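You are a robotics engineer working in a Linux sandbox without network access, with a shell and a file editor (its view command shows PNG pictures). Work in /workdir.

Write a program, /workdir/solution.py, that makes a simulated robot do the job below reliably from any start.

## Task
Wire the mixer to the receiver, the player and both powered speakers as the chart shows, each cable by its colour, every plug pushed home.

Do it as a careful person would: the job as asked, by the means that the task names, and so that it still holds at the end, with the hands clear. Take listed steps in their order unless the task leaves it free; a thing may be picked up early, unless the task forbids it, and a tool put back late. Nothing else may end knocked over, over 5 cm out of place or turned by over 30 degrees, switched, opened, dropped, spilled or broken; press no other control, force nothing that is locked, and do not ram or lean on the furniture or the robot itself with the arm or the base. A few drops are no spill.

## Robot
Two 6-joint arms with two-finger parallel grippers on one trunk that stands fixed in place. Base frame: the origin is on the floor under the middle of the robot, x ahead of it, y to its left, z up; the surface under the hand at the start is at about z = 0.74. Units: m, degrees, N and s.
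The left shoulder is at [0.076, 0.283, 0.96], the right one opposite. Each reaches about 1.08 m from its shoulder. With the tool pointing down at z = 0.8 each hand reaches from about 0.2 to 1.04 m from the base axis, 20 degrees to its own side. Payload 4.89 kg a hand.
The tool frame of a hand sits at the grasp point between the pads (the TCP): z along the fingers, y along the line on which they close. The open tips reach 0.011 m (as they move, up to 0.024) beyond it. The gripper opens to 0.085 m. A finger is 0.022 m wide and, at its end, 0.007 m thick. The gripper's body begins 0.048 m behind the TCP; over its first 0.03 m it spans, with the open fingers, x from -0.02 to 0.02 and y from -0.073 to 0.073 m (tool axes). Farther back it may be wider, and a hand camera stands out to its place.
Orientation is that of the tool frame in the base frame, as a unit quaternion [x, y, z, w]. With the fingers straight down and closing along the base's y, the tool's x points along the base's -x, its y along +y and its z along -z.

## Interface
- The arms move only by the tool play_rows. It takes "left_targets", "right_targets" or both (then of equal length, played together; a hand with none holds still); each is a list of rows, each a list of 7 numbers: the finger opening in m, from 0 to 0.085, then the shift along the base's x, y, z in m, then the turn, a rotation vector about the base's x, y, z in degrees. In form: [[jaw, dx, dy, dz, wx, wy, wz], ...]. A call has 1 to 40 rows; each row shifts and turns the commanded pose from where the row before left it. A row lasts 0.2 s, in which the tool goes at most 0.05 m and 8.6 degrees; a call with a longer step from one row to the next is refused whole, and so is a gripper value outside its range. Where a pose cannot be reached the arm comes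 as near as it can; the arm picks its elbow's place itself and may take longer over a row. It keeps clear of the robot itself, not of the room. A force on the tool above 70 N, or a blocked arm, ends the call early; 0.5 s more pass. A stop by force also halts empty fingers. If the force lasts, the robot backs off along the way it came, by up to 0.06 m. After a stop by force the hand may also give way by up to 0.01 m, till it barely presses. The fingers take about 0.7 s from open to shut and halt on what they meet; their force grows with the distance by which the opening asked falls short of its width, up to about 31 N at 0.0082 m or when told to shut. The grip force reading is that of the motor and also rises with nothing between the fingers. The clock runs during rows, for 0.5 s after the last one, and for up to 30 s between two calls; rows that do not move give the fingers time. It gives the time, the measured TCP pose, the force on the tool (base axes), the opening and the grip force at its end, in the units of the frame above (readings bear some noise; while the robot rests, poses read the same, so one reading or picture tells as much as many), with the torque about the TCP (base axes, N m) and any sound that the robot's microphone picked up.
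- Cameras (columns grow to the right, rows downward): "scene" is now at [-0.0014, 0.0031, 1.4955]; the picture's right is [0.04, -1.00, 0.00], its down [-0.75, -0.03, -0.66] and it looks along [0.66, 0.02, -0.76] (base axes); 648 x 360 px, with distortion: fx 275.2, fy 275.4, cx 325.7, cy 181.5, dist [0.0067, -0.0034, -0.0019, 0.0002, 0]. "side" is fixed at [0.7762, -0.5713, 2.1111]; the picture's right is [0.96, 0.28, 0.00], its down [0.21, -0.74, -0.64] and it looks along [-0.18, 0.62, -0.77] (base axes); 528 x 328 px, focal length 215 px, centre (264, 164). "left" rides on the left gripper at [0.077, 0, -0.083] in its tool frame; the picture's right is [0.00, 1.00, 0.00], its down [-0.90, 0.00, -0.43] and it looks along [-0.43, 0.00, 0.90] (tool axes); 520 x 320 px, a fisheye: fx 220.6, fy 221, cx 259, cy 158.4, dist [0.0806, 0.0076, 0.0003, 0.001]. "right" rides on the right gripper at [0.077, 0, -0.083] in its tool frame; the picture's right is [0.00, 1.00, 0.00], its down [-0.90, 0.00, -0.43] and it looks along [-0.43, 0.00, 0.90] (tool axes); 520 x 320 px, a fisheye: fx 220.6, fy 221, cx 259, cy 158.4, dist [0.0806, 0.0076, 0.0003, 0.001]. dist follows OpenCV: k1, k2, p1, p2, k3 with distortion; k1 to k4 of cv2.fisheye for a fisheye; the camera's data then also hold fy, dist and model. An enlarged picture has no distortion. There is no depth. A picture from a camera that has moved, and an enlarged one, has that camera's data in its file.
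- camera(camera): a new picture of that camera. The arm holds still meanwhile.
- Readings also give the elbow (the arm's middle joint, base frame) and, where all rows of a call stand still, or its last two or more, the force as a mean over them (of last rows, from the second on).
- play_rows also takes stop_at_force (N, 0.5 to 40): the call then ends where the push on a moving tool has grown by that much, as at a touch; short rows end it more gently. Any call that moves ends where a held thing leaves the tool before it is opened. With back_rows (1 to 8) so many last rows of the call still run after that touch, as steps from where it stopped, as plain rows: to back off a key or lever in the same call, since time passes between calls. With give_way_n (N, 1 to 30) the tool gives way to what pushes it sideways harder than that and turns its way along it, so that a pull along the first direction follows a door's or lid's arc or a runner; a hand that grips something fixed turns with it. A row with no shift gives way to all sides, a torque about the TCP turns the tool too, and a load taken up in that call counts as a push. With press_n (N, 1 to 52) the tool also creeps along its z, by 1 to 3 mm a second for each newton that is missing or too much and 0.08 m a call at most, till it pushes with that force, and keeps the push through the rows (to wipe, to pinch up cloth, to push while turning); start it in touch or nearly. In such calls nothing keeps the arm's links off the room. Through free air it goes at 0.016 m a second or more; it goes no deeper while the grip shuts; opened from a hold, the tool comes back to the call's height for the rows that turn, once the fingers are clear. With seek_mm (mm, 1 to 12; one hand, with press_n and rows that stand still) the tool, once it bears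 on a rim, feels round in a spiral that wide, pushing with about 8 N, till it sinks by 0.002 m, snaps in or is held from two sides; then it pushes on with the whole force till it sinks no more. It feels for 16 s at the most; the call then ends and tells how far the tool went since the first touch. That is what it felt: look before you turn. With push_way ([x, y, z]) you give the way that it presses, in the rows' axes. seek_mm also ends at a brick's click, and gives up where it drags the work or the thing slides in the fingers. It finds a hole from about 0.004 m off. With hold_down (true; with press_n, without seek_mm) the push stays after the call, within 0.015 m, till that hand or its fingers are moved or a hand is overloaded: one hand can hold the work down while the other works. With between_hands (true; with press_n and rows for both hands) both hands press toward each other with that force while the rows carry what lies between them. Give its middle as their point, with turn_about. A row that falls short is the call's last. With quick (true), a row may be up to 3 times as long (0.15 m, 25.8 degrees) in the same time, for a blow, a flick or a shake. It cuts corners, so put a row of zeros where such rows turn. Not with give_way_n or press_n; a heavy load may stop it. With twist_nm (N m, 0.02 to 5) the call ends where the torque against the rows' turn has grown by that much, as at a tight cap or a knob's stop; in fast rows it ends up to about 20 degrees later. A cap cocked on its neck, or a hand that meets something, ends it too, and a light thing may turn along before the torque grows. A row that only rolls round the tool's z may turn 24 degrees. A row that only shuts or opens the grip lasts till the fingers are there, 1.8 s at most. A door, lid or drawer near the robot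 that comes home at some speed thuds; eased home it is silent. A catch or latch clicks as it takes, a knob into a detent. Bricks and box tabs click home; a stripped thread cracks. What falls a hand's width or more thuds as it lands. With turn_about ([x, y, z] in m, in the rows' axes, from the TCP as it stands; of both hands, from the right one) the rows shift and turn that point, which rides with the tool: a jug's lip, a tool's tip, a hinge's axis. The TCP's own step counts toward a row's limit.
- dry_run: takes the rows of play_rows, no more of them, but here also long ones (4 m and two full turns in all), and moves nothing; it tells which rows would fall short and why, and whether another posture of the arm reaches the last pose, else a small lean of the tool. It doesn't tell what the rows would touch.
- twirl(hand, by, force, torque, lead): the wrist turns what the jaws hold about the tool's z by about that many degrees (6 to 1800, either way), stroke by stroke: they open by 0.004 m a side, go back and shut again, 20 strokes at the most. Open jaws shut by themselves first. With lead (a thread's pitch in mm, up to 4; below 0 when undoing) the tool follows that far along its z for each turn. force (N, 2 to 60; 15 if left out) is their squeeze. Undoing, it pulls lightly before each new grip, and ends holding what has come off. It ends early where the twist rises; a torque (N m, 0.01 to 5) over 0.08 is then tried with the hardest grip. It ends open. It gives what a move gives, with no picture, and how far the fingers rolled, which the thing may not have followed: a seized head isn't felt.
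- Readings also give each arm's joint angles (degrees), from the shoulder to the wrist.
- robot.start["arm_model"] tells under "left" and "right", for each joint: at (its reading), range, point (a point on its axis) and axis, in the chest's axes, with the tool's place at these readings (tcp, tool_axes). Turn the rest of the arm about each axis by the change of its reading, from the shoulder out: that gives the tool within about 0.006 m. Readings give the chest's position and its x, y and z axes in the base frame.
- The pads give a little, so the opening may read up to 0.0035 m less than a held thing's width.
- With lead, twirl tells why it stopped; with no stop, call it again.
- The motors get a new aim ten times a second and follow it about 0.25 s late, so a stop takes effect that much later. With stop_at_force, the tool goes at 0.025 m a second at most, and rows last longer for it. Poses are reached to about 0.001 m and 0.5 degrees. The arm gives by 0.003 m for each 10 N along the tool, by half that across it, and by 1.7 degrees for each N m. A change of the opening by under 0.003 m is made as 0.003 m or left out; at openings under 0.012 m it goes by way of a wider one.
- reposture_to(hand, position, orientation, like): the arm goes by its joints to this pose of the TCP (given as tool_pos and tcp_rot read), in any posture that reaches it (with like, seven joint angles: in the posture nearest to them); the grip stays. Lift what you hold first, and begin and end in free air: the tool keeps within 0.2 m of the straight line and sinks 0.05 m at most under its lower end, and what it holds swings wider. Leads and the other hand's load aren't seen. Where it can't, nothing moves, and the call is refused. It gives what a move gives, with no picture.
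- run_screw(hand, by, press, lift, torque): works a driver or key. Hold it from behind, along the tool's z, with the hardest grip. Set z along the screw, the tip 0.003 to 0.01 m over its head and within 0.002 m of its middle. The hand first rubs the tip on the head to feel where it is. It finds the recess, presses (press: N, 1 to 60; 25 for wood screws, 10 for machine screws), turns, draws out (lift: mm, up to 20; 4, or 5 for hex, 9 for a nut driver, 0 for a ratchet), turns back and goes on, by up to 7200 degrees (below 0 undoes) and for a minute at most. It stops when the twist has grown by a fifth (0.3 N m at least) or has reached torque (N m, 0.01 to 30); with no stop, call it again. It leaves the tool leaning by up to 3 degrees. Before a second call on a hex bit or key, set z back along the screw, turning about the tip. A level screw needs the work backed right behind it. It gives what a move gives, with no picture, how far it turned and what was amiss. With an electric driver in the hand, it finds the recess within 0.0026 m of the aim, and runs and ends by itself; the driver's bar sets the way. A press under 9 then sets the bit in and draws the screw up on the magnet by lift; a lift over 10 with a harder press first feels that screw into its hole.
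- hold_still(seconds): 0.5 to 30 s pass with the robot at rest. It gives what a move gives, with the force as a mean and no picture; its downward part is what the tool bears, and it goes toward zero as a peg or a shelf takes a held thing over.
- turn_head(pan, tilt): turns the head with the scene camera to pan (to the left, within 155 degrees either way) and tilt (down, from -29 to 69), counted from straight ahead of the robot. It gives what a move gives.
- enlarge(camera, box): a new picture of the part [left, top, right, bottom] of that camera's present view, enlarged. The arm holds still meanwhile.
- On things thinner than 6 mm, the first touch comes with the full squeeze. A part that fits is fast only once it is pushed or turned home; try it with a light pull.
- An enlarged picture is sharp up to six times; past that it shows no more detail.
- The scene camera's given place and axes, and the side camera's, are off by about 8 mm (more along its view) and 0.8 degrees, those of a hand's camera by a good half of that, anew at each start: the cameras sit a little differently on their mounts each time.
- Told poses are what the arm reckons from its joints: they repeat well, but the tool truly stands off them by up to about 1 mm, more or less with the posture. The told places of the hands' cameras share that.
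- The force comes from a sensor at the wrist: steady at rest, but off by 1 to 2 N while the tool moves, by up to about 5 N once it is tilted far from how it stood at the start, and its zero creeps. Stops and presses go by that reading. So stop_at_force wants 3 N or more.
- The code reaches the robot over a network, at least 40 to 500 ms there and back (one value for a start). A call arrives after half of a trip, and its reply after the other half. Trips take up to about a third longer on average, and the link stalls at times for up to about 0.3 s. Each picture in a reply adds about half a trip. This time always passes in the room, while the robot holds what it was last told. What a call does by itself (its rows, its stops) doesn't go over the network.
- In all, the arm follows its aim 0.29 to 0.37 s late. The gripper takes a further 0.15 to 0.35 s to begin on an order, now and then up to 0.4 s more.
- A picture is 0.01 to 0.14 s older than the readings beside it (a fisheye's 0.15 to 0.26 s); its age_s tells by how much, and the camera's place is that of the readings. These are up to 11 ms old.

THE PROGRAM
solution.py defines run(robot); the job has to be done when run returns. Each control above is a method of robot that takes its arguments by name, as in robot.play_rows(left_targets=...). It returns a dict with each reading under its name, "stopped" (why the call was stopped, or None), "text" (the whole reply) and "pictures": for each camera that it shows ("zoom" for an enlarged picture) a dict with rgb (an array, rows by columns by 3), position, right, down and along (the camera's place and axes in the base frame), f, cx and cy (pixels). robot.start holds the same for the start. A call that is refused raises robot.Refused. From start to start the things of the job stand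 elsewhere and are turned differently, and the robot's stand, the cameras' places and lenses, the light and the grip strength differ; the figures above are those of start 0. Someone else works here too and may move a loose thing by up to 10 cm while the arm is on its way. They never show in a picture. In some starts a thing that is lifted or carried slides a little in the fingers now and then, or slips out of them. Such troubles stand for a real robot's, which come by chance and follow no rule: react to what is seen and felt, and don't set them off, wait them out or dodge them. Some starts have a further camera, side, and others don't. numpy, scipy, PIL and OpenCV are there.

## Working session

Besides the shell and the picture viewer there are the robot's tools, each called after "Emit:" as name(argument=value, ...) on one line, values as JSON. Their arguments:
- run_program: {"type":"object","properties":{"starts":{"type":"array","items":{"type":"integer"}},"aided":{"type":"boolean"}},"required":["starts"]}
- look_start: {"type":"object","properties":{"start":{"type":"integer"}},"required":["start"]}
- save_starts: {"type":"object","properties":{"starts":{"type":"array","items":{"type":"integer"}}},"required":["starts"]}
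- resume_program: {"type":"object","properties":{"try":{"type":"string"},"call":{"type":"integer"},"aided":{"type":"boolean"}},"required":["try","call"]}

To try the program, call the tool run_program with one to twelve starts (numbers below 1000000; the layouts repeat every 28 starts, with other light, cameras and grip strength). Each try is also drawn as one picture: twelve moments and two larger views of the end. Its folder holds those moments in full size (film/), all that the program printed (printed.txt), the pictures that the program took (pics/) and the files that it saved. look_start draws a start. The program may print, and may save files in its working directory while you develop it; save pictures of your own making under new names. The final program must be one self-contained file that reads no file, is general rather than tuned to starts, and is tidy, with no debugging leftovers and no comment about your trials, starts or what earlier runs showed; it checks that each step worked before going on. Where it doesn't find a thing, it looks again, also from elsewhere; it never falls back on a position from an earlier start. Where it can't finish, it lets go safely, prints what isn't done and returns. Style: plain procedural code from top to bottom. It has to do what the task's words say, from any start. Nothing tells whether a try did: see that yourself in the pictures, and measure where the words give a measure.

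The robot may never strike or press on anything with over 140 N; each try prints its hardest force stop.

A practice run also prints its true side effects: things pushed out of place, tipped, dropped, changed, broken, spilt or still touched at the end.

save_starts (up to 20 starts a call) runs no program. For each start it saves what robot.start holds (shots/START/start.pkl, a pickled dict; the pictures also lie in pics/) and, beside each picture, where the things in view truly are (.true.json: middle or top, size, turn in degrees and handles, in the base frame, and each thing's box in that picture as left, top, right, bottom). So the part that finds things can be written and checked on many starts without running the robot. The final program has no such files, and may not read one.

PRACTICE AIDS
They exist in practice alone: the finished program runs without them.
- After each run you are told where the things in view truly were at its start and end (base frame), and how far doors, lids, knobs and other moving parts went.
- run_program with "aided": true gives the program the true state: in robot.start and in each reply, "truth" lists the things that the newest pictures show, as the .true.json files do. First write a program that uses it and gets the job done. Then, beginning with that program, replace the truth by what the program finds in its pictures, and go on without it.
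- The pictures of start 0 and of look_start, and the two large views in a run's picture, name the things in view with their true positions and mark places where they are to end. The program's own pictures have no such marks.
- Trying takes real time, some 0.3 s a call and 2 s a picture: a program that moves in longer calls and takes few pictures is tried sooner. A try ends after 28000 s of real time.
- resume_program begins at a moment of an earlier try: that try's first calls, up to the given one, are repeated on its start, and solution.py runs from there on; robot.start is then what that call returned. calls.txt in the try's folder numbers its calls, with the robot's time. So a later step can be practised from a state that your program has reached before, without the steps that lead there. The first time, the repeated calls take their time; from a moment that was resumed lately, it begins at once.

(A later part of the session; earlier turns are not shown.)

```bash
cd /workdir && wc -l src/*.py rec.py && cat src/a_base.py src/b_rig.py
```

```text
  174 src/a_base.py
  185 src/b_rig.py
   68 src/c_room.py
  295 src/d_plugs.py
  315 src/e_move.py
  220 src/f_plan.py
  172 src/g_track.py
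  328 src/h_work.py
   45 rec.py
 1802 total
"""Wires the mixer to the receiver, the player and both speakers."""
import itertools
import re

import cv2
import numpy as np
from scipy import ndimage
from scipy.optimize import least_squares
from scipy.spatial import cKDTree
from scipy.spatial.transform import Rotation

HANDS = ("left", "right")
SIDE = {"left": 1.0, "right": -1.0}
OTHER = {"left": "right", "right": "left"}
AHEAD, LEFT, UP = np.eye(3)
NOTHING = np.zeros((0, 3))
TABLE_Z = 0.74


# ---------------------------------------------------------------- geometry

def unit(v):
    v = np.asarray(v, float)
    return v / np.maximum(np.linalg.norm(v, axis=-1, keepdims=True), 1e-12)


def across(v, axis):
    """The direction of what is left of v at right angles to axis."""
    v = np.asarray(v, float)
    return unit(v - np.sum(v * axis, -1, keepdims=True) * axis)


def turn(axis, degrees):
    return Rotation.from_rotvec(unit(axis) * np.radians(degrees)).as_matrix()


def angle_between(a, b):
    return np.degrees(np.arccos(np.clip(np.sum(unit(a) * unit(b), -1), -1, 1)))


def make_pose(place, axes=np.eye(3)):
    pose = np.eye(4)
    pose[:3, :3] = axes
    pose[:3, 3] = place
    return pose


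def shifted(pose, by):
    pose = np.array(pose)
    pose[..., :3, 3] += by
    return pose


def carry(pose, points):
    """Points of a pose's own frame in the outer frame; takes a stack of poses too."""
    points = np.asarray(points, float)
    if pose.ndim == 2 or points.ndim == 1:
        return points @ np.swapaxes(pose[..., :3, :3], -1, -2) + pose[..., :3, 3]
    return points @ np.swapaxes(pose[:, :3, :3], 1, 2) + pose[:, None, :3, 3]


def step_between(a, b):
    """Shift (m) and rotation vector (degrees) that lead from pose a to pose b."""
    rotation = Rotation.from_matrix(b[:3, :3] @ a[:3, :3].T)
    return b[:3, 3] - a[:3, 3], np.degrees(rotation.as_rotvec())


def nudged(pose, change):
    """The pose shifted by change[:3] and turned about its origin by change[3:] (radians)."""
    return make_pose(pose[:3, 3] + change[:3], Rotation.from_rotvec(change[3:]).as_matrix() @ pose[:3, :3])


def side_axes(axis):
    """Two directions at right angles to axis, the first as near to up as can be."""
    first = across(np.where(np.abs(axis[..., 2:]) > 0.98, -AHEAD, UP), axis)
    return first, np.cross(axis, first)


# ---------------------------------------------------------------- the arms

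JOINTS = [0, 1, 3, 4, 5, 6]
CAMERA_MOUNT = make_pose([0.077, 0, -0.083], turn(LEFT, -25.4) @ turn(UP, 90))


def read_arm(start, hand):
    """Link lengths and joint ranges from the arm model."""
    model = start["arm_model"][hand]
    point, axis = np.array(model["point"]), np.array(model["axis"])
    tool_z = np.array(model["tool_axes"])[2]
    return {"base": point[0] + start["chest position"],
            "upper": np.linalg.norm(point[3] - point[0]),
            "fore": np.linalg.norm(point[4] - point[3]),
            "shoulder_offset": (point[1] - point[0]) @ axis[1],
            "offset": (point[5] - point[0]) @ axis[1],
            "wrist": abs((point[6] - point[5]) @ axis[5]),
            "tool": (model["tcp"] - point[5]) @ tool_z,
            "sense": -SIDE[hand],
            "range": np.array(model["range"])[JOINTS]}


def solve_arm(arm, poses):
    """Joint angles, degrees left to the nearest joint limit and link balls for a stack of tool poses."""
    x, z = poses[:, :3, 0], poses[:, :3, 2]
    head = poses[:, :3, 3] - arm["tool"] * z
    out = head - arm["base"]
    radius = np.maximum(np.hypot(out[:, 0], out[:, 1]), 0.15)
    heading = np.arctan2(out[:, 1], out[:, 0]) - np.arcsin(arm["offset"] / radius)
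    u = np.stack([np.cos(heading), np.sin(heading), 0 * heading], 1)
    n = np.cross(UP, u)
    swing = np.arcsin(np.clip(-arm["sense"] * np.sum(z * n, 1), -1, 1))
    pitch = np.arctan2(-np.sum(z * u, 1), -z[:, 2])
    link = np.cos(pitch)[:, None] * u - np.sin(pitch)[:, None] * UP
    middle = head - arm["wrist"] * link
    wrist = middle - arm["offset"] * n
    far, high = np.sum((wrist - arm["base"]) * u, 1), wrist[:, 2] - arm["base"][2]
    a, b = arm["upper"], arm["fore"]
    bend = np.arccos(np.clip((far ** 2 + high ** 2 - a * a - b * b) / (2 * a * b), -1, 1))
    lift = np.arctan2(far, high) - np.arctan2(b * np.sin(bend), a + b * np.cos(bend))
    roll = np.arctan2(arm["sense"] * np.sum(np.cross(-link, x) * z, 1), np.sum(-link * x, 1))
    angles = np.degrees(np.stack([arm["sense"] * heading, lift, bend, lift + bend - pitch,
                                  swing + np.pi / 2, roll], 1))
    low = np.maximum(arm["range"][:, 0], [-180, -180, 16, -180, 14, -180])
    spare = np.minimum(angles - low, arm["range"][:, 1] - angles).min(1)
    elbow = arm["base"] + a * (np.sin(lift)[:, None] * u + np.cos(lift)[:, None] * UP)
    beside = arm["shoulder_offset"] * n
    balls = []
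    for start, end, count, size in ((head + 0.03 * link, middle - 0.02 * link, 5, 0.06),
                                    (middle, wrist - 0.2 * arm["offset"] * n, 5, 0.06),
                                    (wrist, elbow, 8, 0.06),
                                    (elbow, elbow + 1.1 * beside, 3, 0.07),
                                    (elbow + beside, arm["base"] + beside, 6, 0.065)):
        for share in np.linspace(0, 1, count)[1:]:
            balls.append(np.c_[start + share * (end - start), np.full(len(poses), size)])
    return angles, spare, np.stack(balls, 1)


def tool_axes(arm, angles):
    """The tool's orientation at these joint angles."""
    heading, lift, bend, wrist, swing, roll = angles
    return (turn(UP, arm["sense"] * heading) @ turn(LEFT, lift + bend - wrist)
            @ turn(AHEAD, arm["sense"] * (90 - swing)) @ turn(LEFT, 180) @ turn(UP, arm["sense"] * roll))


def tip_reach(jaw):
    """How far the finger tips stand beyond the TCP at this opening."""
    return np.sqrt(0.057 ** 2 - (jaw / 2 - 0.00625) ** 2) - 0.033


def finger_balls(jaw):
    """Balls (x, y, z, radius) of the tool frame that fill the two fingers."""
    tip, half = tip_reach(jaw), jaw / 2
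    quarter = [(0.0105, half + 0.0005, tip - 0.0005, 0.0005), (0.0105, half + 0.0065, tip - 0.0005, 0.0005),
               (0.004, half + 0.0035, tip - 0.0035, 0.0035)]
    quarter += [(0.0045, half + 0.0068, tip - back, 0.0068) for back in (0.012, 0.022, 0.032)]
    return np.concatenate([np.array(quarter) * [sx, sy, 1, 1] for sx in (1, -1) for sy in (1, -1)])


def hand_balls(jaw):
    """Balls of the tool frame that fill the finger links, the gripper's body and its camera."""
    tip, half = tip_reach(jaw), jaw / 2
    quarter = [(0.007, half + 0.008, tip - 0.045, 0.01), (0.006, half + 0.024, tip - 0.049, 0.009),
               (0.007, half / 2 + 0.04, tip - 0.07, 0.01), (0.007, 0.058, tip - 0.091, 0.01),
               (0.009, half / 2 + 0.011, tip - 0.067, 0.012), (0.0, 0.024, -0.08, 0.022)]
    halves = [(0.08, 0.006, -0.093, 0.01), (0.088, 0.006, -0.103, 0.01), (0.078, 0.004, -0.107, 0.014),
              (0.054, 0.0, -0.115, 0.01), (-0.045, 0.01, -0.094, 0.012), (-0.043, 0.008, -0.112, 0.015)]
    balls = [np.array(quarter) * [sx, sy, 1, 1] for sx in (1, -1) for sy in (1, -1)]
    balls += [np.array(halves) * [1, sy, 1, 1] for sy in (1, -1)]
    balls.append([(0, 0, z, 0.042) for z in (-0.125, -0.16, -0.195, -0.23, -0.26)])
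    return np.unique(np.concatenate(balls), axis=0)


def place_balls(poses, balls):
    sizes = np.broadcast_to(balls[:, 3:], (len(poses), len(balls), 1))
    return np.concatenate([carry(poses, balls[:, :3]), sizes], -1)


# ---------------------------------------------------------------- the equipment

# What the chart shows: for each cable its output socket and its input socket.
WIRING = {"purple": ("LINE OUT", "LINE 3"), "green": ("OUT B", "MIC 2"), "yellow": ("OUT A", "MIC 1"),
          "white": ("OUT L", "left INPUT"), "orange": ("OUT R", "right INPUT")}
CABLE_LENGTH = {"purple": 0.41, "green": 0.41, "yellow": 0.41, "white": 0.55, "orange": 0.47}

MIXER_HEIGHT = 0.049

# Round marks as inner radius, outer radius and radius of the dark ground about the bright ring.
RINGS = {"xlr": (0.0088, 0.0112, 0.0135), "jack": (0.0037, 0.007, 0.01), "hole": (0.0037, 0.007, 0.0065),
         "knob": (0.0, 0.0055, 0.008), "dial": (0.0, 0.0095, 0.013)}

# Each device: where to look for it from the mixer, the way its panel faces, its marks and its boxes.
SPEAKER_BOXES = [((0.001, -0.125, -0.105), (0.2, 0.065, 0.265)), ((-0.024, -0.016, 0.068), (0.0, 0.016, 0.1)),
                 ((-0.012, -0.072, 0.068), (0.0, -0.048, 0.1))]
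DEVICES = {
    "mixer": {"near": (0, 0, 0), "faces": UP,
              "marks": {"MIC 1": ("xlr", (0, 0.1, 0)), "MIC 2": ("xlr", (0, 0.06, 0)),
                        "LINE 3": ("jack", (0, 0.02, -0.0023)), "LINE 4": ("jack", (0, -0.02, -0.0023)),
                        "OUT L": ("xlr", (0, -0.06, 0)), "OUT R": ("xlr", (0, -0.1, 0)),
                        **{f"knob {k}": ("knob", (-0.05, 0.1 - 0.04 * k, 0.01)) for k in range(6)}},
              "boxes": [((-0.123, -0.122, -0.05), (0.041, 0.122, -0.003)),
                        ((-0.013, -0.113, -0.01), (0.013, 0.113, -0.001))]},
    "receiver": {"near": (0.145, -0.003, 0.01), "faces": -AHEAD,
                 "marks": {"OUT A": ("xlr", (0, 0.05, 0)), "OUT B": ("xlr", (0, 0, 0))},
                 "boxes": [((0.001, -0.121, -0.06), (0.14, 0.079, 0.035)), ((0.105, -0.121, 0), (0.14, 0.079, 0.2))]},
    "player": {"near": (0.147, -0.083, 0.063), "faces": -AHEAD,
               "marks": {"LINE OUT": ("hole", (0, 0, 0)), "PHONES": ("hole", (0, 0.042, 0))},
               "boxes": [((0.001, -0.028, -0.02), (0.1, 0.138, 0.026))]},
    "left speaker": {"near": (0.2, 0.325, 0.056), "faces": -AHEAD, "boxes": SPEAKER_BOXES,
                     "marks": {"left INPUT": ("xlr", (0, 0, 0)), "left LINK": ("xlr", (0, -0.06, 0))}},
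    "right speaker": {"near": (0.2, -0.325, 0.056), "faces": -AHEAD, "boxes": SPEAKER_BOXES,
                      "marks": {"right INPUT": ("xlr", (0, 0, 0)), "right LINK": ("xlr", (0, -0.06, 0))}},
}
MIXER_CONTROLS = np.array([(x, 0.1 - 0.04 * k, 0.003) for x in (-0.05, -0.1, -0.109) for k in range(6)])
HOME_OF = {mark: name for name, device in DEVICES.items() for mark in device["marks"]}


def device_pose(world, name):
    """Where the device was seen, or else where to look for it."""
    if name in world["devices"]:
        return world["devices"][name]
    return world["devices"]["mixer"] @ make_pose(DEVICES[name]["near"])


def table_height(world):
    return world["devices"]["mixer"][2, 3] - MIXER_HEIGHT


def from_mixer(world, points):
    return carry(np.linalg.inv(world["devices"]["mixer"]), points)


def socket_of(world, name):
    """The middle of a socket's mouth and the way into it."""
    device, pose = DEVICES[HOME_OF[name]], device_pose(world, HOME_OF[name])
    return carry(pose, device["marks"][name][1]), -pose[:3, :3] @ device["faces"]


# ---------------------------------------------------------------- pictures

def read_view(picture, hand, tool):
    """A hand camera's picture with its lens data and the tool pose that it was taken from."""
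    return {"rgb": np.asarray(picture["rgb"], np.float32), "hand": hand, "tool": tool,
            "focal": np.array([picture["f"], picture.get("fy", picture["f"])]),
            "centre": np.array([picture["cx"], picture["cy"]]) - 0.5,
            "fisheye": picture["dist"] if picture.get("model") == "fisheye" else None}


def camera_pose(world, view):
    return view["tool"] @ world["mount"][view["hand"]]


def to_pixels(view, local):
    """Pixel places of points given in the camera's frame."""
    if view["fisheye"] is None:
        scale = 1 / np.maximum(local[..., 2], 1e-6)
    else:
        radius = np.hypot(local[..., 0], local[..., 1]) + 1e-9
        angle = np.arctan2(radius, local[..., 2])
        scale = angle * np.polyval([*view["fisheye"][::-1], 1], angle ** 2) / radius
    return view["centre"] + view["focal"] * local[..., :2] * scale[..., None]


def project(world, view, points):
    return to_pixels(view, carry(np.linalg.inv(camera_pose(world, view)), points))


def sample(image, pixels):
    """The image's values at a two-dimensional array of pixel places; zero outside it."""
    return cv2.remap(image, np.clip(pixels, -9, 9999).astype(np.float32), None, cv2.INTER_LINEAR)


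def plane_grid(middle, first, second, half, pitch):
    """A square of points; the rows run along first, the columns along second."""
    steps = np.arange(-round(half / pitch), round(half / pitch) + 1) * pitch
    return middle + steps[:, None, None] * first + steps[None, :, None] * second


def ring_template(kind, pitch):
    inner, outer, ground = RINGS[kind]
    radius = np.linalg.norm(plane_grid(0, AHEAD, LEFT, ground, pitch), axis=-1)
    bright = np.clip((outer - radius) / pitch / 2 + 0.5, 0, 1)
    if inner:
        bright *= np.clip((radius - inner) / pitch / 2 + 0.5, 0, 1)
    return bright.astype(np.float32), ((radius <= ground) & (radius >= inner - 0.003)).astype(np.float32)


def peak_of(score):
    """Row and column of the highest value, to a fraction of a cell."""
    row, column = np.unravel_index(np.argmax(score), score.shape)
    rows, columns = np.indices(score.shape)
    weight = np.maximum(score - 0.85 * score.max(), 0) * (np.hypot(rows - row, columns - column) < 4) + 1e-12
    return np.array([np.average(rows, weights=weight), np.average(columns, weights=weight)])


def find_marks(world, view, name, reach):
    """Sightings (device, mark, view, ray) of a device's marks within reach of where they are expected."""
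    device, pose, pitch = DEVICES[name], device_pose(world, name), 0.0005
    first, second = side_axes(pose[:3, :3] @ device["faces"])
    bright = np.sqrt(view["rgb"].max(-1))
    scores = {}
    for mark, (kind, place) in device["marks"].items():
        template, mask = ring_template(kind, pitch)
        half = (round(reach / pitch) + len(template) // 2) * pitch
        patch = sample(bright, project(world, view, plane_grid(carry(pose, place), first, second, half, pitch)))
        score = cv2.matchTemplate(patch, template, cv2.TM_CCOEFF_NORMED, mask=mask)
        scores[mark] = np.where(np.abs(score) <= 1, score, 0).astype(np.float32)
    spread = 2 * round(reach / pitch / 5) + 5
    together = sum(cv2.dilate(score, np.ones((spread, spread))) + 0.1 * score for score in scores.values())
    row, column = np.unravel_index(np.argmax(together), together.shape)
    rows, columns = np.indices(together.shape)
    sightings = []
    for mark, score in scores.items():
        score = score * (np.hypot(rows - row, columns - column) < spread)
        if score.max() > (0.62 if device["marks"][mark][0] == "xlr" else 0.8):
            a, b = (peak_of(score) - len(score) // 2) * pitch
            point = carry(pose, device["marks"][mark][1]) + a * first + b * second
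            sightings.append((name, mark, view, unit(carry(np.linalg.inv(camera_pose(world, view)), point))))
    return sightings if len(sightings) >= max(2, len(scores) // 2) else []


def adjust(world, sightings):
    """Fits the cameras' mounts and the devices' places to all sightings; returns the usual miss in m."""
    names = sorted({sighting[0] for sighting in sightings})
    poses = [device_pose(world, name) for name in names]
    device = [names.index(name) for name, _, _, _ in sightings]
    camera = [HANDS.index(view["hand"]) for _, _, view, _ in sightings]
    places = np.array([[*DEVICES[name]["marks"][mark][1], 1] for name, mark, _, _ in sightings])
    tools = np.array([view["tool"] for _, _, view, _ in sightings])
    rays = np.array([ray for _, _, _, ray in sightings])
    doubt = np.array([0.005, 0.005, 0.008, 0.008, 0.008, 0.008] * 2 + [0.05, 0.05, 0.05, 0.02] * len(names))

    def unpack(x):
        x = x * doubt
        mounts = [CAMERA_MOUNT @ nudged(np.eye(4), change) for change in x[:12].reshape(2, 6)]
        devices = [nudged(pose, np.r_[c[:3], 0, 0, c[3]]) for pose, c in zip(poses, x[12:].reshape(-1, 4))]
        return np.array(mounts), np.array(devices)

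    def misses(x):
        mounts, devices = unpack(x)
        local = np.linalg.inv(tools @ mounts[camera]) @ devices[device] @ places[:, :, None]
        return np.cross(local[:, :3, 0], rays)

    best = least_squares(lambda x: np.r_[misses(x).ravel() / 0.0005, x], np.zeros(len(doubt)), loss="soft_l1").x
    mounts, devices = unpack(best)
    world["mount"] = dict(zip(HANDS, mounts))
    world["devices"].update(zip(names, devices))
    return np.median(np.linalg.norm(misses(best), axis=1))


def balance_colours(world, sightings):
    """Sets each camera's colour gains so that the mixer's white knobs and jack rings come out grey."""
    for hand in HANDS:
        whites = []
        for name, mark, view, _ in sightings:
            if view["hand"] == hand and mark in ("knob 4", "knob 5", "LINE 3", "LINE 4"):
                grid = plane_grid(socket_of(world, mark)[0], AHEAD, LEFT, 0.005, 0.0005)
                pixels = sample(view["rgb"], project(world, view, grid)).reshape(-1, 3)
                pixels = pixels[pixels.sum(1) >= np.median(pixels.sum(1))]
                whites.append(pixels[pixels.max(1) <= max(245, pixels.max(1).min())].mean(0))
        world["gains"][hand] = 1 / np.median([white / white.mean() for white in whites], 0)
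```

```bash
cd /workdir && cat src/h_work.py && cat rec.py tr.py
```

```text
# ---------------------------------------------------------------- handling plugs

def held_plug(world, hand):
    return outer_plug(tool_pose(world, hand), world["held"][hand])


def let_go(world, hand, distance):
    """Opens the fingers a little and draws the hand back."""
    width = world["held"].pop(hand)["width"]
    set_jaw(world, hand, min(max(world["reading"][hand + "_width"] + 0.008, width + 0.008, 0.018), OPEN))
    withdraw(world, hand, distance)


def check_place(world, hand, plug):
    """The plug as the hand's camera sees it now from close by, or None if it isn't there."""
    view = snapshot(world, hand, plug_middle(plug), 0.05)
    sight = across(camera_pose(world, view)[:3, 3] - plug["tip"], plug["axis"])
    seen = match_plug(world, view, plug, sight, 0.002, 4)
    R.say('check', round(seen['quality'], 2), (seen['tip'] - plug['tip']) * 1000)  # dev
    R.dump('check', world, views=[view], plugs=[seen])  # dev
    if seen["quality"] > 0.34:
        return settled(world, seen)
    world["denied"].append(plug_middle(plug))
    return None


def reach_for(world, hand, pose, width):
    """Slides the open fingers to a grip, feeling their way; tells whether they got there."""
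    fingers, rest, _ = room_at(world, hand, pose[None], width)
    if min(fingers[0], rest[0]) < -0.004:
        R.say('pick: no room', fingers, rest)  # dev
        return False
    pose = backed_off(pose, -0.002) if width == 2 * CABLE_RADIUS else shifted(pose, max(0, -fingers[0]) * UP)
    if follow(world, hand, [backed_off(pose, 0.03), pose], 0.004, stop_at_force=6):
        follow(world, hand, [backed_off(tool_pose(world, hand), 0.0006)])
    R.say('reached', (tool_pose(world, hand)[:3, 3] - pose[:3, 3]) * 1000, world['reading'][hand + '_ft_force'])  # dev
    return np.linalg.norm(tool_pose(world, hand)[:3, 3] - pose[:3, 3]) < 0.006


def pick_up(world, plan):
    """Takes a plug, or its cable, in the planned grip and lifts it a little; tells whether it is held."""
    hand, pose, plug, by_cable = plan["hand"], plan["pose"], plan["plug"], plan["width"] == 2 * CABLE_RADIUS
    world["tried"].append(pose)
    world["jaw"][hand] = float(plan["jaw"])
    if gap_to_balls(arm_balls(world, hand, pose[None], plan["jaw"]), standing_arm(world, OTHER[hand])).min() < 0.02:
        park(world, OTHER[hand])
    if not travel(world, hand, backed_off(pose, STANDOFF)):
        R.say('pick: no travel')  # dev
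        return False
    seen = plug if by_cable else check_place(world, hand, plug)
    if not seen or not reach_for(world, hand, plug_shift(plug, seen) @ pose, plan["width"]):
        R.say('pick: not reached' if seen else 'pick: not there')  # dev
        withdraw(world, hand, STANDOFF)
        return False
    set_jaw(world, hand, 0)
    R.say('shut', world['reading'][hand + '_width'], world['reading'][hand + '_grasp_force'], world['reading'][hand + '_ft_force'])  # dev
    pose = tool_pose(world, hand)
    held = world["held"][hand] = as_held({**plan, "plug": seen}, pose)
    if not by_cable:
        held.update(tip=held["tip"] * [1, 0, 1], axis=unit(held["axis"] * [1, 0, 1]))
    if is_holding(world, hand) and "socket" in plug:
        pull_out(world, hand, plug["socket"])
    elif is_holding(world, hand):
        follow(world, hand, [shifted(backed_off(pose, 0.012), 0.02 * UP)], stop_at_force=SNAG)
    if not is_holding(world, hand):
        R.say('pick: not held', world['reading'][hand + '_width'])  # dev
        let_go(world, hand, STANDOFF)
    return hand in world["held"]


def rematch(world, view, plug, normal, shift, tilt):
    """Matches a held plug to a picture, and searches farther off if it seems to have slid."""
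    near = match_plug(world, view, plug, normal, shift, tilt)
    if near["quality"] > 0.4:
        return near
    far = match_plug(world, view, match_plug(world, view, plug, normal, 0.005, 2.5 * tilt), normal, 0.001, 3)
    return far if far["quality"] > near["quality"] + 0.06 else near


def measure_held(world, hand, from_side):
    """Sees how the plug sits in the fingers, by the hand's own camera and perhaps the other one."""
    tool, plug = tool_pose(world, hand), held_plug(world, hand)
    middle, side = plug["tip"] - 0.02 * plug["axis"], tool[:3, 1]
    view = snapshot(world, hand, middle, 0.045)
    views = [view]  # dev
    seen = rematch(world, view, plug, np.cross(side, plug["axis"]), 0.002, 2)
    q = [round(seen['quality'], 2)]  # dev
    way = side * np.sign(side @ (world["arms"][OTHER[hand]]["base"] - middle + 0.6 * UP)) + 0.3 * UP
    view = from_side and look(world, [OTHER[hand]], middle, 0.05, way, 0.28, 35)
    if view:
        views.append(view)  # dev
        sideways = rematch(world, view, seen if seen["quality"] > 0.22 else plug, side, 0.0015, 6)
        q.append(round(sideways['quality'], 2))  # dev
        seen = sideways if sideways["quality"] > 0.22 else seen
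    R.say('held', '/'.join(map(str, q)), (seen['tip'] - plug['tip']) @ tool[:3, :3] * 1000, angle_between(seen['axis'], plug['axis']).round(1), world['reading'][hand + '_width'], world['reading'][hand + '_ft_force'])  # dev
    R.dump('held', world, views=views, plugs=[seen], hand=hand)  # dev
    if seen["quality"] > 0.22:
        world["held"][hand] = outer_plug(np.linalg.inv(tool), seen)
    return seen["quality"] > 0.22


def gender_in_hand(world, hand):
    """Holds the plug up in the open for the other hand's camera to see its face."""
    tip = held_plug(world, hand)["tip"]
    spot = carry(world["devices"]["mixer"], [0.03, 0.2 * np.sign(from_mixer(world, tip)[1]), 0.05])
    travel(world, hand, shifted(tool_pose(world, hand), spot - tip))
    for rise in (0.5, 0.1):
        if is_holding(world, hand) and measure_held(world, hand, False) and not world["held"][hand].get("gender"):
            plug = held_plug(world, hand)
            world["held"][hand]["gender"] = look_at_face(world, [OTHER[hand]], plug, plug["axis"] + rise * UP)


def bring_to(world, hand, socket):
    """Carries the held plug to just before the socket; tells whether it got there."""
    held = world["held"][hand]
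    poses, costs = seat_poses(world, hand, held, socket)
    costs += winding(world, hand, tool_pose(world, hand), poses)
    before = -(KIND[held["colour"]]["depth"] + 0.016) * socket_of(world, socket)[1]
    for _ in range(3):
        best = np.argmin(costs)
        if np.isfinite(costs[best]) and travel(world, hand, shifted(poses[best], before)):
            R.say('brought', socket, round(costs[best], 1), poses[best][:3, 2].round(2))  # dev
            return True
        R.say('bring failed', round(costs[best], 1), is_holding(world, hand))  # dev
        costs[angle_between(poses[:, :3, 1], poses[best, :3, 1]) < 20] = np.inf
    return False


def tilted(pose, point, axis, degrees):
    return shifted(make_pose(0, turn(axis, degrees)) @ shifted(pose, -point), point)


def line_up(world, hand, socket):
    """Measures the held plug and returns the tool pose that puts it home, or None if there is no room for that."""
    home = seated_plug(world, world["held"][hand]["colour"], socket)
    for again in (True, False):
        if not (is_holding(world, hand) and measure_held(world, hand, True)):
            break
        pose = plug_shift(held_plug(world, hand), home) @ tool_pose(world, hand)
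        fingers, rest, _ = room_at(world, hand, pose[None], world["reading"][hand + "_width"])
        if fingers[0] > -0.003 and rest[0] > 0:
            return pose
        R.say('push: no room', fingers, rest)  # dev
        if not (again and bring_to(world, hand, socket)):
            break
    return None


def pull_out(world, hand, socket):
    """Draws the held plug straight out of the socket."""
    mouth, way = socket_of(world, socket)
    heard = set(world["heard"])
    inside = (held_plug(world, hand)["tip"] - mouth) @ way
    follow(world, hand, [shifted(tool_pose(world, hand), -(inside + 0.016) * way)], 0.005)
    world["heard"] = heard


def push_home(world, hand, socket):
    """Feels the held plug into the socket and pushes, rocking it if it jams, until it snaps; tells whether it did."""
    colour = world["held"][hand]["colour"]
    home, depth = seated_plug(world, colour, socket), KIND[colour]["depth"]
    mouth, way = socket_of(world, socket)
    for force, lean in ((22, 4), (26, 6), (30, 1)):
        pose = line_up(world, hand, socket)
        if pose is None:
            return False
        # The push cocks a short plug in the socket, so it starts out leaning the other way.
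        leaning = tilted(pose, home["tip"], pose[:3, 1], lean * (KIND[colour] is XLR))
        start = leaning if room_at(world, hand, leaning[None], world["jaw"][hand])[1][0] > 0 else pose
        follow(world, hand, [shifted(start, -(depth + gap) * way) for gap in (0.009, 0.003)], stop_at_force=SNAG)
        world["heard"].discard("snap")
        world["pushed"][socket] = colour
        play(world, hand, np.zeros((3, 6)), press_n=force, seek_mm=4, push_way=way.tolist())
        R.say('pushed', force, ((held_plug(world, hand)['tip'] - home['tip']) * 1000).round(1), (step_between(pose, tool_pose(world, hand))[1] @ pose[:3, 1]).round(1), world['reading'][hand + '_ft_force'])  # dev
        plug = held_plug(world, hand)
        if "snap" not in world["heard"] and is_holding(world, hand) and (plug["tip"] - mouth) @ way > 0.005:
            straight = plug_shift(plug, {**plug, "axis": way}) @ tool_pose(world, hand)
            rocking = [tilted(straight, mouth, turn(way, k) @ pose[:3, 1], 2.5) for k in range(0, 720, 45)]
            follow(world, hand, [straight, *rocking, straight], press_n=force, push_way=way.tolist())
            R.say('rocked', ((held_plug(world, hand)['tip'] - home['tip']) * 1000).round(1), world['reading'][hand + '_ft_force'])  # dev
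        if "snap" in world["heard"]:
            world["seated"][socket] = home
            return True
        if is_holding(world, hand):
            pull_out(world, hand, socket)
        if not is_holding(world, hand):
            world["heard"].add("pop")
    return False


def lay_down(world, hand):
    """Lays the held plug where it is easy to take to its socket, or failing that straight down, and lets go."""
    plug = held_plug(world, hand)
    world["shifts"].append((plug["colour"], plug["width"]))
    if is_holding(world, hand):
        places = resting_places(world, plug, next_socket(world, plug["colour"]))
        poses, costs = rest_poses(world, hand, tool_pose(world, hand), world["held"][hand], places)
        for _ in range(3):
            best = np.argmin(costs)
            if np.isfinite(costs[best]) and travel(world, hand, shifted(poses[best], 0.02 * UP)):
                follow(world, hand, [poses[best]], stop_at_force=6)
                break
            costs[np.linalg.norm(poses[:, :3, 3] - poses[best, :3, 3], axis=1) < 0.05] = np.inf
        else:
            lower(world, hand)
    plug = held_plug(world, hand)
    R.say('laid', rig(world, plug['tip']), plug['axis'].round(2), is_holding(world, hand))  # dev
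    let_go(world, hand, 0.07)
    forget(world, plug["colour"], np.r_[plug_tail(plug)[:2], table_height(world)])


def lower(world, hand):
    """Lowers what the hand holds until it touches something."""
    if is_holding(world, hand):
        height = held_plug(world, hand)["tip"][2] - table_height(world)
        follow(world, hand, [shifted(tool_pose(world, hand), -max(height - 0.01, 0) * UP)], stop_at_force=5)


# ---------------------------------------------------------------- the job

def cheapest(plans):
    return min(plans, key=lambda plan: plan["cost"], default={"cost": np.inf})


def choose_plan(world, plugs):
    """The best next step with a cable: a grip to plug one end in, or else to move one to a better place."""
    colour = plugs[0]["colour"]
    # The order matters most on the white cable, whose second end has to cross the mixer.
    eagerness = 30 if colour == "white" and world["tries"][colour] < 6 else 2

    def ranked(plans, sockets):
        late = eagerness * (next_socket(world, colour) not in sockets)
        return [{**plan, "cost": plan["cost"] + late, "sockets": sockets} for plan in plans]

    plans = []
    for plug in plugs:
        sockets = sockets_for(world, plug)
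        for choice in ([sockets] if KIND[colour] is XLR else [[socket] for socket in sockets]) * ("quality" in plug):
            plans += ranked(plans_to_seat(world, plug, choice), choice)
    R.say('direct', round(cheapest(plans)['cost'], 1))  # dev
    if cheapest(plans)["cost"] > 11:
        for plug in plugs:
            sockets = sockets_for(world, plug)
            plans += ranked(plans_to_shift(world, plug, next_socket(world, colour)), sockets)
    return cheapest(plans)


def work_on(world, colour):
    """One go at a cable: plugs one of its ends in, or moves one to where that can be done."""
    world["tries"][colour] += 1
    plugs = locate(world, colour)
    if not plugs:
        R.say('NOT FOUND', colour)  # dev
        world["tries"][colour] += 2
        return
    if KIND[colour] is XLR and len(sockets_for(world, plugs[0])) > 1:
        tell_genders(world, plugs)
    plan = choose_plan(world, plugs)
    R.plan(world, plan)  # dev
    if not np.isfinite(plan["cost"]) or not pick_up(world, plan):
        return
    hand, sockets = plan["hand"], plan["sockets"]
    if plan["seat"] and len(sockets) > 1:
        gender_in_hand(world, hand)
        sockets = sockets_for(world, world["held"][hand])
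        plan["seat"] = len(sockets) == 1 and sockets != ["left INPUT"]
    if plan["seat"] and bring_to(world, hand, sockets[0]) and push_home(world, hand, sockets[0]):
        R.say('SEATED', sockets[0])  # dev
        let_go(world, hand, 0.16)
        world["shifts"].clear()
        tail = plug_tail(world["seated"][sockets[0]])
        forget(world, colour, tail + 0.08 * unit(plan["plug"]["tip"] - tail))
    else:
        lay_down(world, hand)


def clear_channel(world):
    """Takes the speakers' plugs out from between mixer and receiver before other cables span that gap."""
    for _ in range(4):
        survey_cables(world, carry(world["devices"]["mixer"], [0.04, -0.17, -0.03]))
        plans = []
        for colour in ("white", "orange"):
            for plug in world["plugs"].get(colour, []):
                x, y, _ = from_mixer(world, plug["tip"])
                if x > 0.03 and abs(y) < 0.115:
                    plans += plans_to_shift(world, plug, next_socket(world, colour))
        plan = cheapest(plans)
        if not np.isfinite(plan["cost"]):
            return
        R.plan(world, plan)  # dev
        if pick_up(world, plan):
            lay_down(world, plan["hand"])


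def wire_up(world):
    """Works through the cables in rounds, with a look at all sockets after each round and whenever a plug pops."""
    clear_channel(world)
    for limit in (7, 12, 17):
        while todo := [colour for colour in WIRING if open_sockets(world, colour) and world["tries"][colour] < limit]:
            if world['reading']['time_s'] > R.limit: break  # dev
            work_on(world, todo[0])
            if "pop" in world["heard"]:
                review_sockets(world, 0.0025)
        review_sockets(world, 0.006)
        if world['reading']['time_s'] > R.limit: break  # dev
        if not any(open_sockets(world, colour) for colour in WIRING):
            break


def run(robot):
    start = robot.start
    world = {"robot": robot, "reading": start, "heard": set(), "jaw": dict.fromkeys(HANDS, OPEN),
             "arms": {hand: read_arm(start, hand) for hand in HANDS},
             "lenses": {hand: read_view(start["pictures"][hand], hand, None) for hand in HANDS},
             "mount": dict.fromkeys(HANDS, CAMERA_MOUNT), "gains": {}, "devices": {},
             "cables": {}, "plugs": {}, "last seen": {}, "held": {}, "pushed": {}, "stuck": {}, "seated": {},
             "tries": dict.fromkeys(WIRING, 0), "tried": [], "shifts": [], "denied": []}
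    R.world = world  # dev
    if not find_mixer(world) or survey_equipment(world):
        print("The equipment wasn't found; nothing is wired.")
        return
    wire_up(world)
    for hand in HANDS:
        park(world, hand)
    missing = [f"{colour} cable to {socket}" for colour in WIRING for socket in open_sockets(world, colour)]
    print("Not done: " + ", ".join(missing) if missing else "All ten plugs are home.")

# ---- development harness
import pickle, time, traceback
np.set_printoptions(precision=4, suppress=True, linewidth=200)
class Rec:
    def __init__(s, robot):
        s.robot=robot; s.start=robot.start; s.Refused=robot.Refused; s.log=[('start',{},s.pack(robot.start))]; s.real={}; s.t0=time.time(); s.n=0; s.world=None; s.cache={}
        s.f=open('trace.txt','w')
    def say(s,*a):
        print('[%d %.0fs]'%(s.n,s.world['reading']['time_s'] if s.world else 0),*a,file=s.f,flush=True)
    limit=1700
    def plan(s,world,p):
        if not np.isfinite(p['cost']): return s.say('NO PLAN')
        q=p['plug']; s.say('GO' if p['seat'] else 'ASIDE' if p['width']>0.006 else 'DRAG',q['colour'],'+'.join(p.get('sockets',[])).replace(' ',''),p['hand'][0].upper(),round(p['cost'],1),int(p['lean']),rig(world,q['tip']),q['axis'].round(1),p['pose'][:3,2].round(2),round(p['jaw'],3))
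    def pack(s,r):
        return {k:v for k,v in r.items() if k!='pictures'}
    def slim(s,x):
        if isinstance(x,dict):
            if 'rgb' in x:
                if 'slim' not in x: x['slim']={k:(cv2.imencode('.png',v.astype(np.uint8))[1] if k=='rgb' else v) for k,v in x.items() if k in('rgb','hand','tool','focal','centre','fisheye','scale','arms','close')}
                return x['slim']
            return {k:s.slim(v) for k,v in x.items() if k not in('robot','pictures')}
        if isinstance(x,(list,tuple)): return type(x)(s.slim(v) for v in x)
        return x
    def dump(s,tag,world,**kw): s.log.append(('dump',dict(tag=tag,call=s.n,world=s.slim(world),**s.slim(kw)),None))
    def __getattr__(s,name):
        f=getattr(s.robot,name)
        def g(**kw):
            t=time.time(); s.n+=1; r=f(**kw); e=s.real.setdefault(name,[0,0.]); e[0]+=1; e[1]+=time.time()-t
            s.log.append((name,kw,s.pack(r)))
            x=[l for l in r['text'].split('\n') if l.startswith(('heard','stopped')) or 'first touch' in l or 'short' in l]
            if x: s.say('     !',' | '.join(x).replace('; the commanded pose is now the measured one','')[:260])
            return r
        return g
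    def save(s):
        pickle.dump(s.log,open('log.pkl','wb')); print('REAL',{k:(n,round(t)) for k,(n,t) in s.real.items()},round(time.time()-s.t0),'cpu',round(time.process_time()))
_run=run
def run(robot):
    global R
    R=Rec(robot)
    try: _run(R)
    except Exception: print(traceback.format_exc()[-900:])
    finally: R.save()
def rig(world,p): return (p-world['devices']['mixer'][:3,3]).round(3)
np.set_printoptions(precision=3)
import sys,re
for d in sys.argv[1:]:
    d='%s_start%s'%tuple(d.split('/')); out=[]; t=0
    for l in open(f'runs/{d}/trace.txt'):
        m=re.match(r'\[(\d+) (\d+)s\] *(.*)',l.rstrip())
        if not m: continue
        c,t,b=m.groups(); b=re.sub(r'(?<!\d)0\.','.',re.sub(r' +',' ',b).replace('[ ','[').replace(' ]',']'))
        w=b.split()
        if w[0]=='survey': out.append('s'); continue
        if w[0] in('gender','reached','shut','brought','direct','SEATED'): continue
        if w[0]=='face': out.append('f:'+w[-1][0]); continue
        if w[0]=='check':
            if float(w[1])<0.38: out.append('chk'+w[1])
            continue
        if w[0]=='review':
            if float(w[-2])<0.3 or float(w[-1])>2: out.append(b)
            continue
        if w[0]=='held':
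            a=float(re.search(r'\] ([\d.]+) ',b).group(1))
            if a>5 or '/' not in w[1] or min(map(float,w[1].split('/')))<0.3: out.append('h%s:%d°'%(w[1],a))
            continue
        if w[0]=='!':
            s='/'.join(re.findall('snap|pop|thud|click',' '.join(re.findall('heard:[^|]*',b))))
            for k,v in (('thing left','LEFT-TOOL'),('changed by as much','touch'),('grown','touch'),('passed its limit','FORCE'),('blocked','BLOCKED'),('out of reach','REACH')):
                if k in b: s+=' '+v+'@'+c; break
            if not s and 'first touch' not in b: s='!'+b[2:90]
            if s: out.append(s.strip())
            continue
        if w[0] in('pushed','rocked'):
            if not out[-1].startswith('snap'): out.append(b[:b.index(']')+1])
            continue
        if w[0] in('GO','ASIDE','DRAG'): out.append('\n%s %s'%(c,b[:b.rindex('[')].strip())); continue
        if b.startswith('no route'): out.append('nr'); continue
        out.append(b[:60])
    print('==',d,t+'s',open(f'runs/{d}/printed.txt').read().split('REAL')[0].strip()[-600:],' '.join(out))
```

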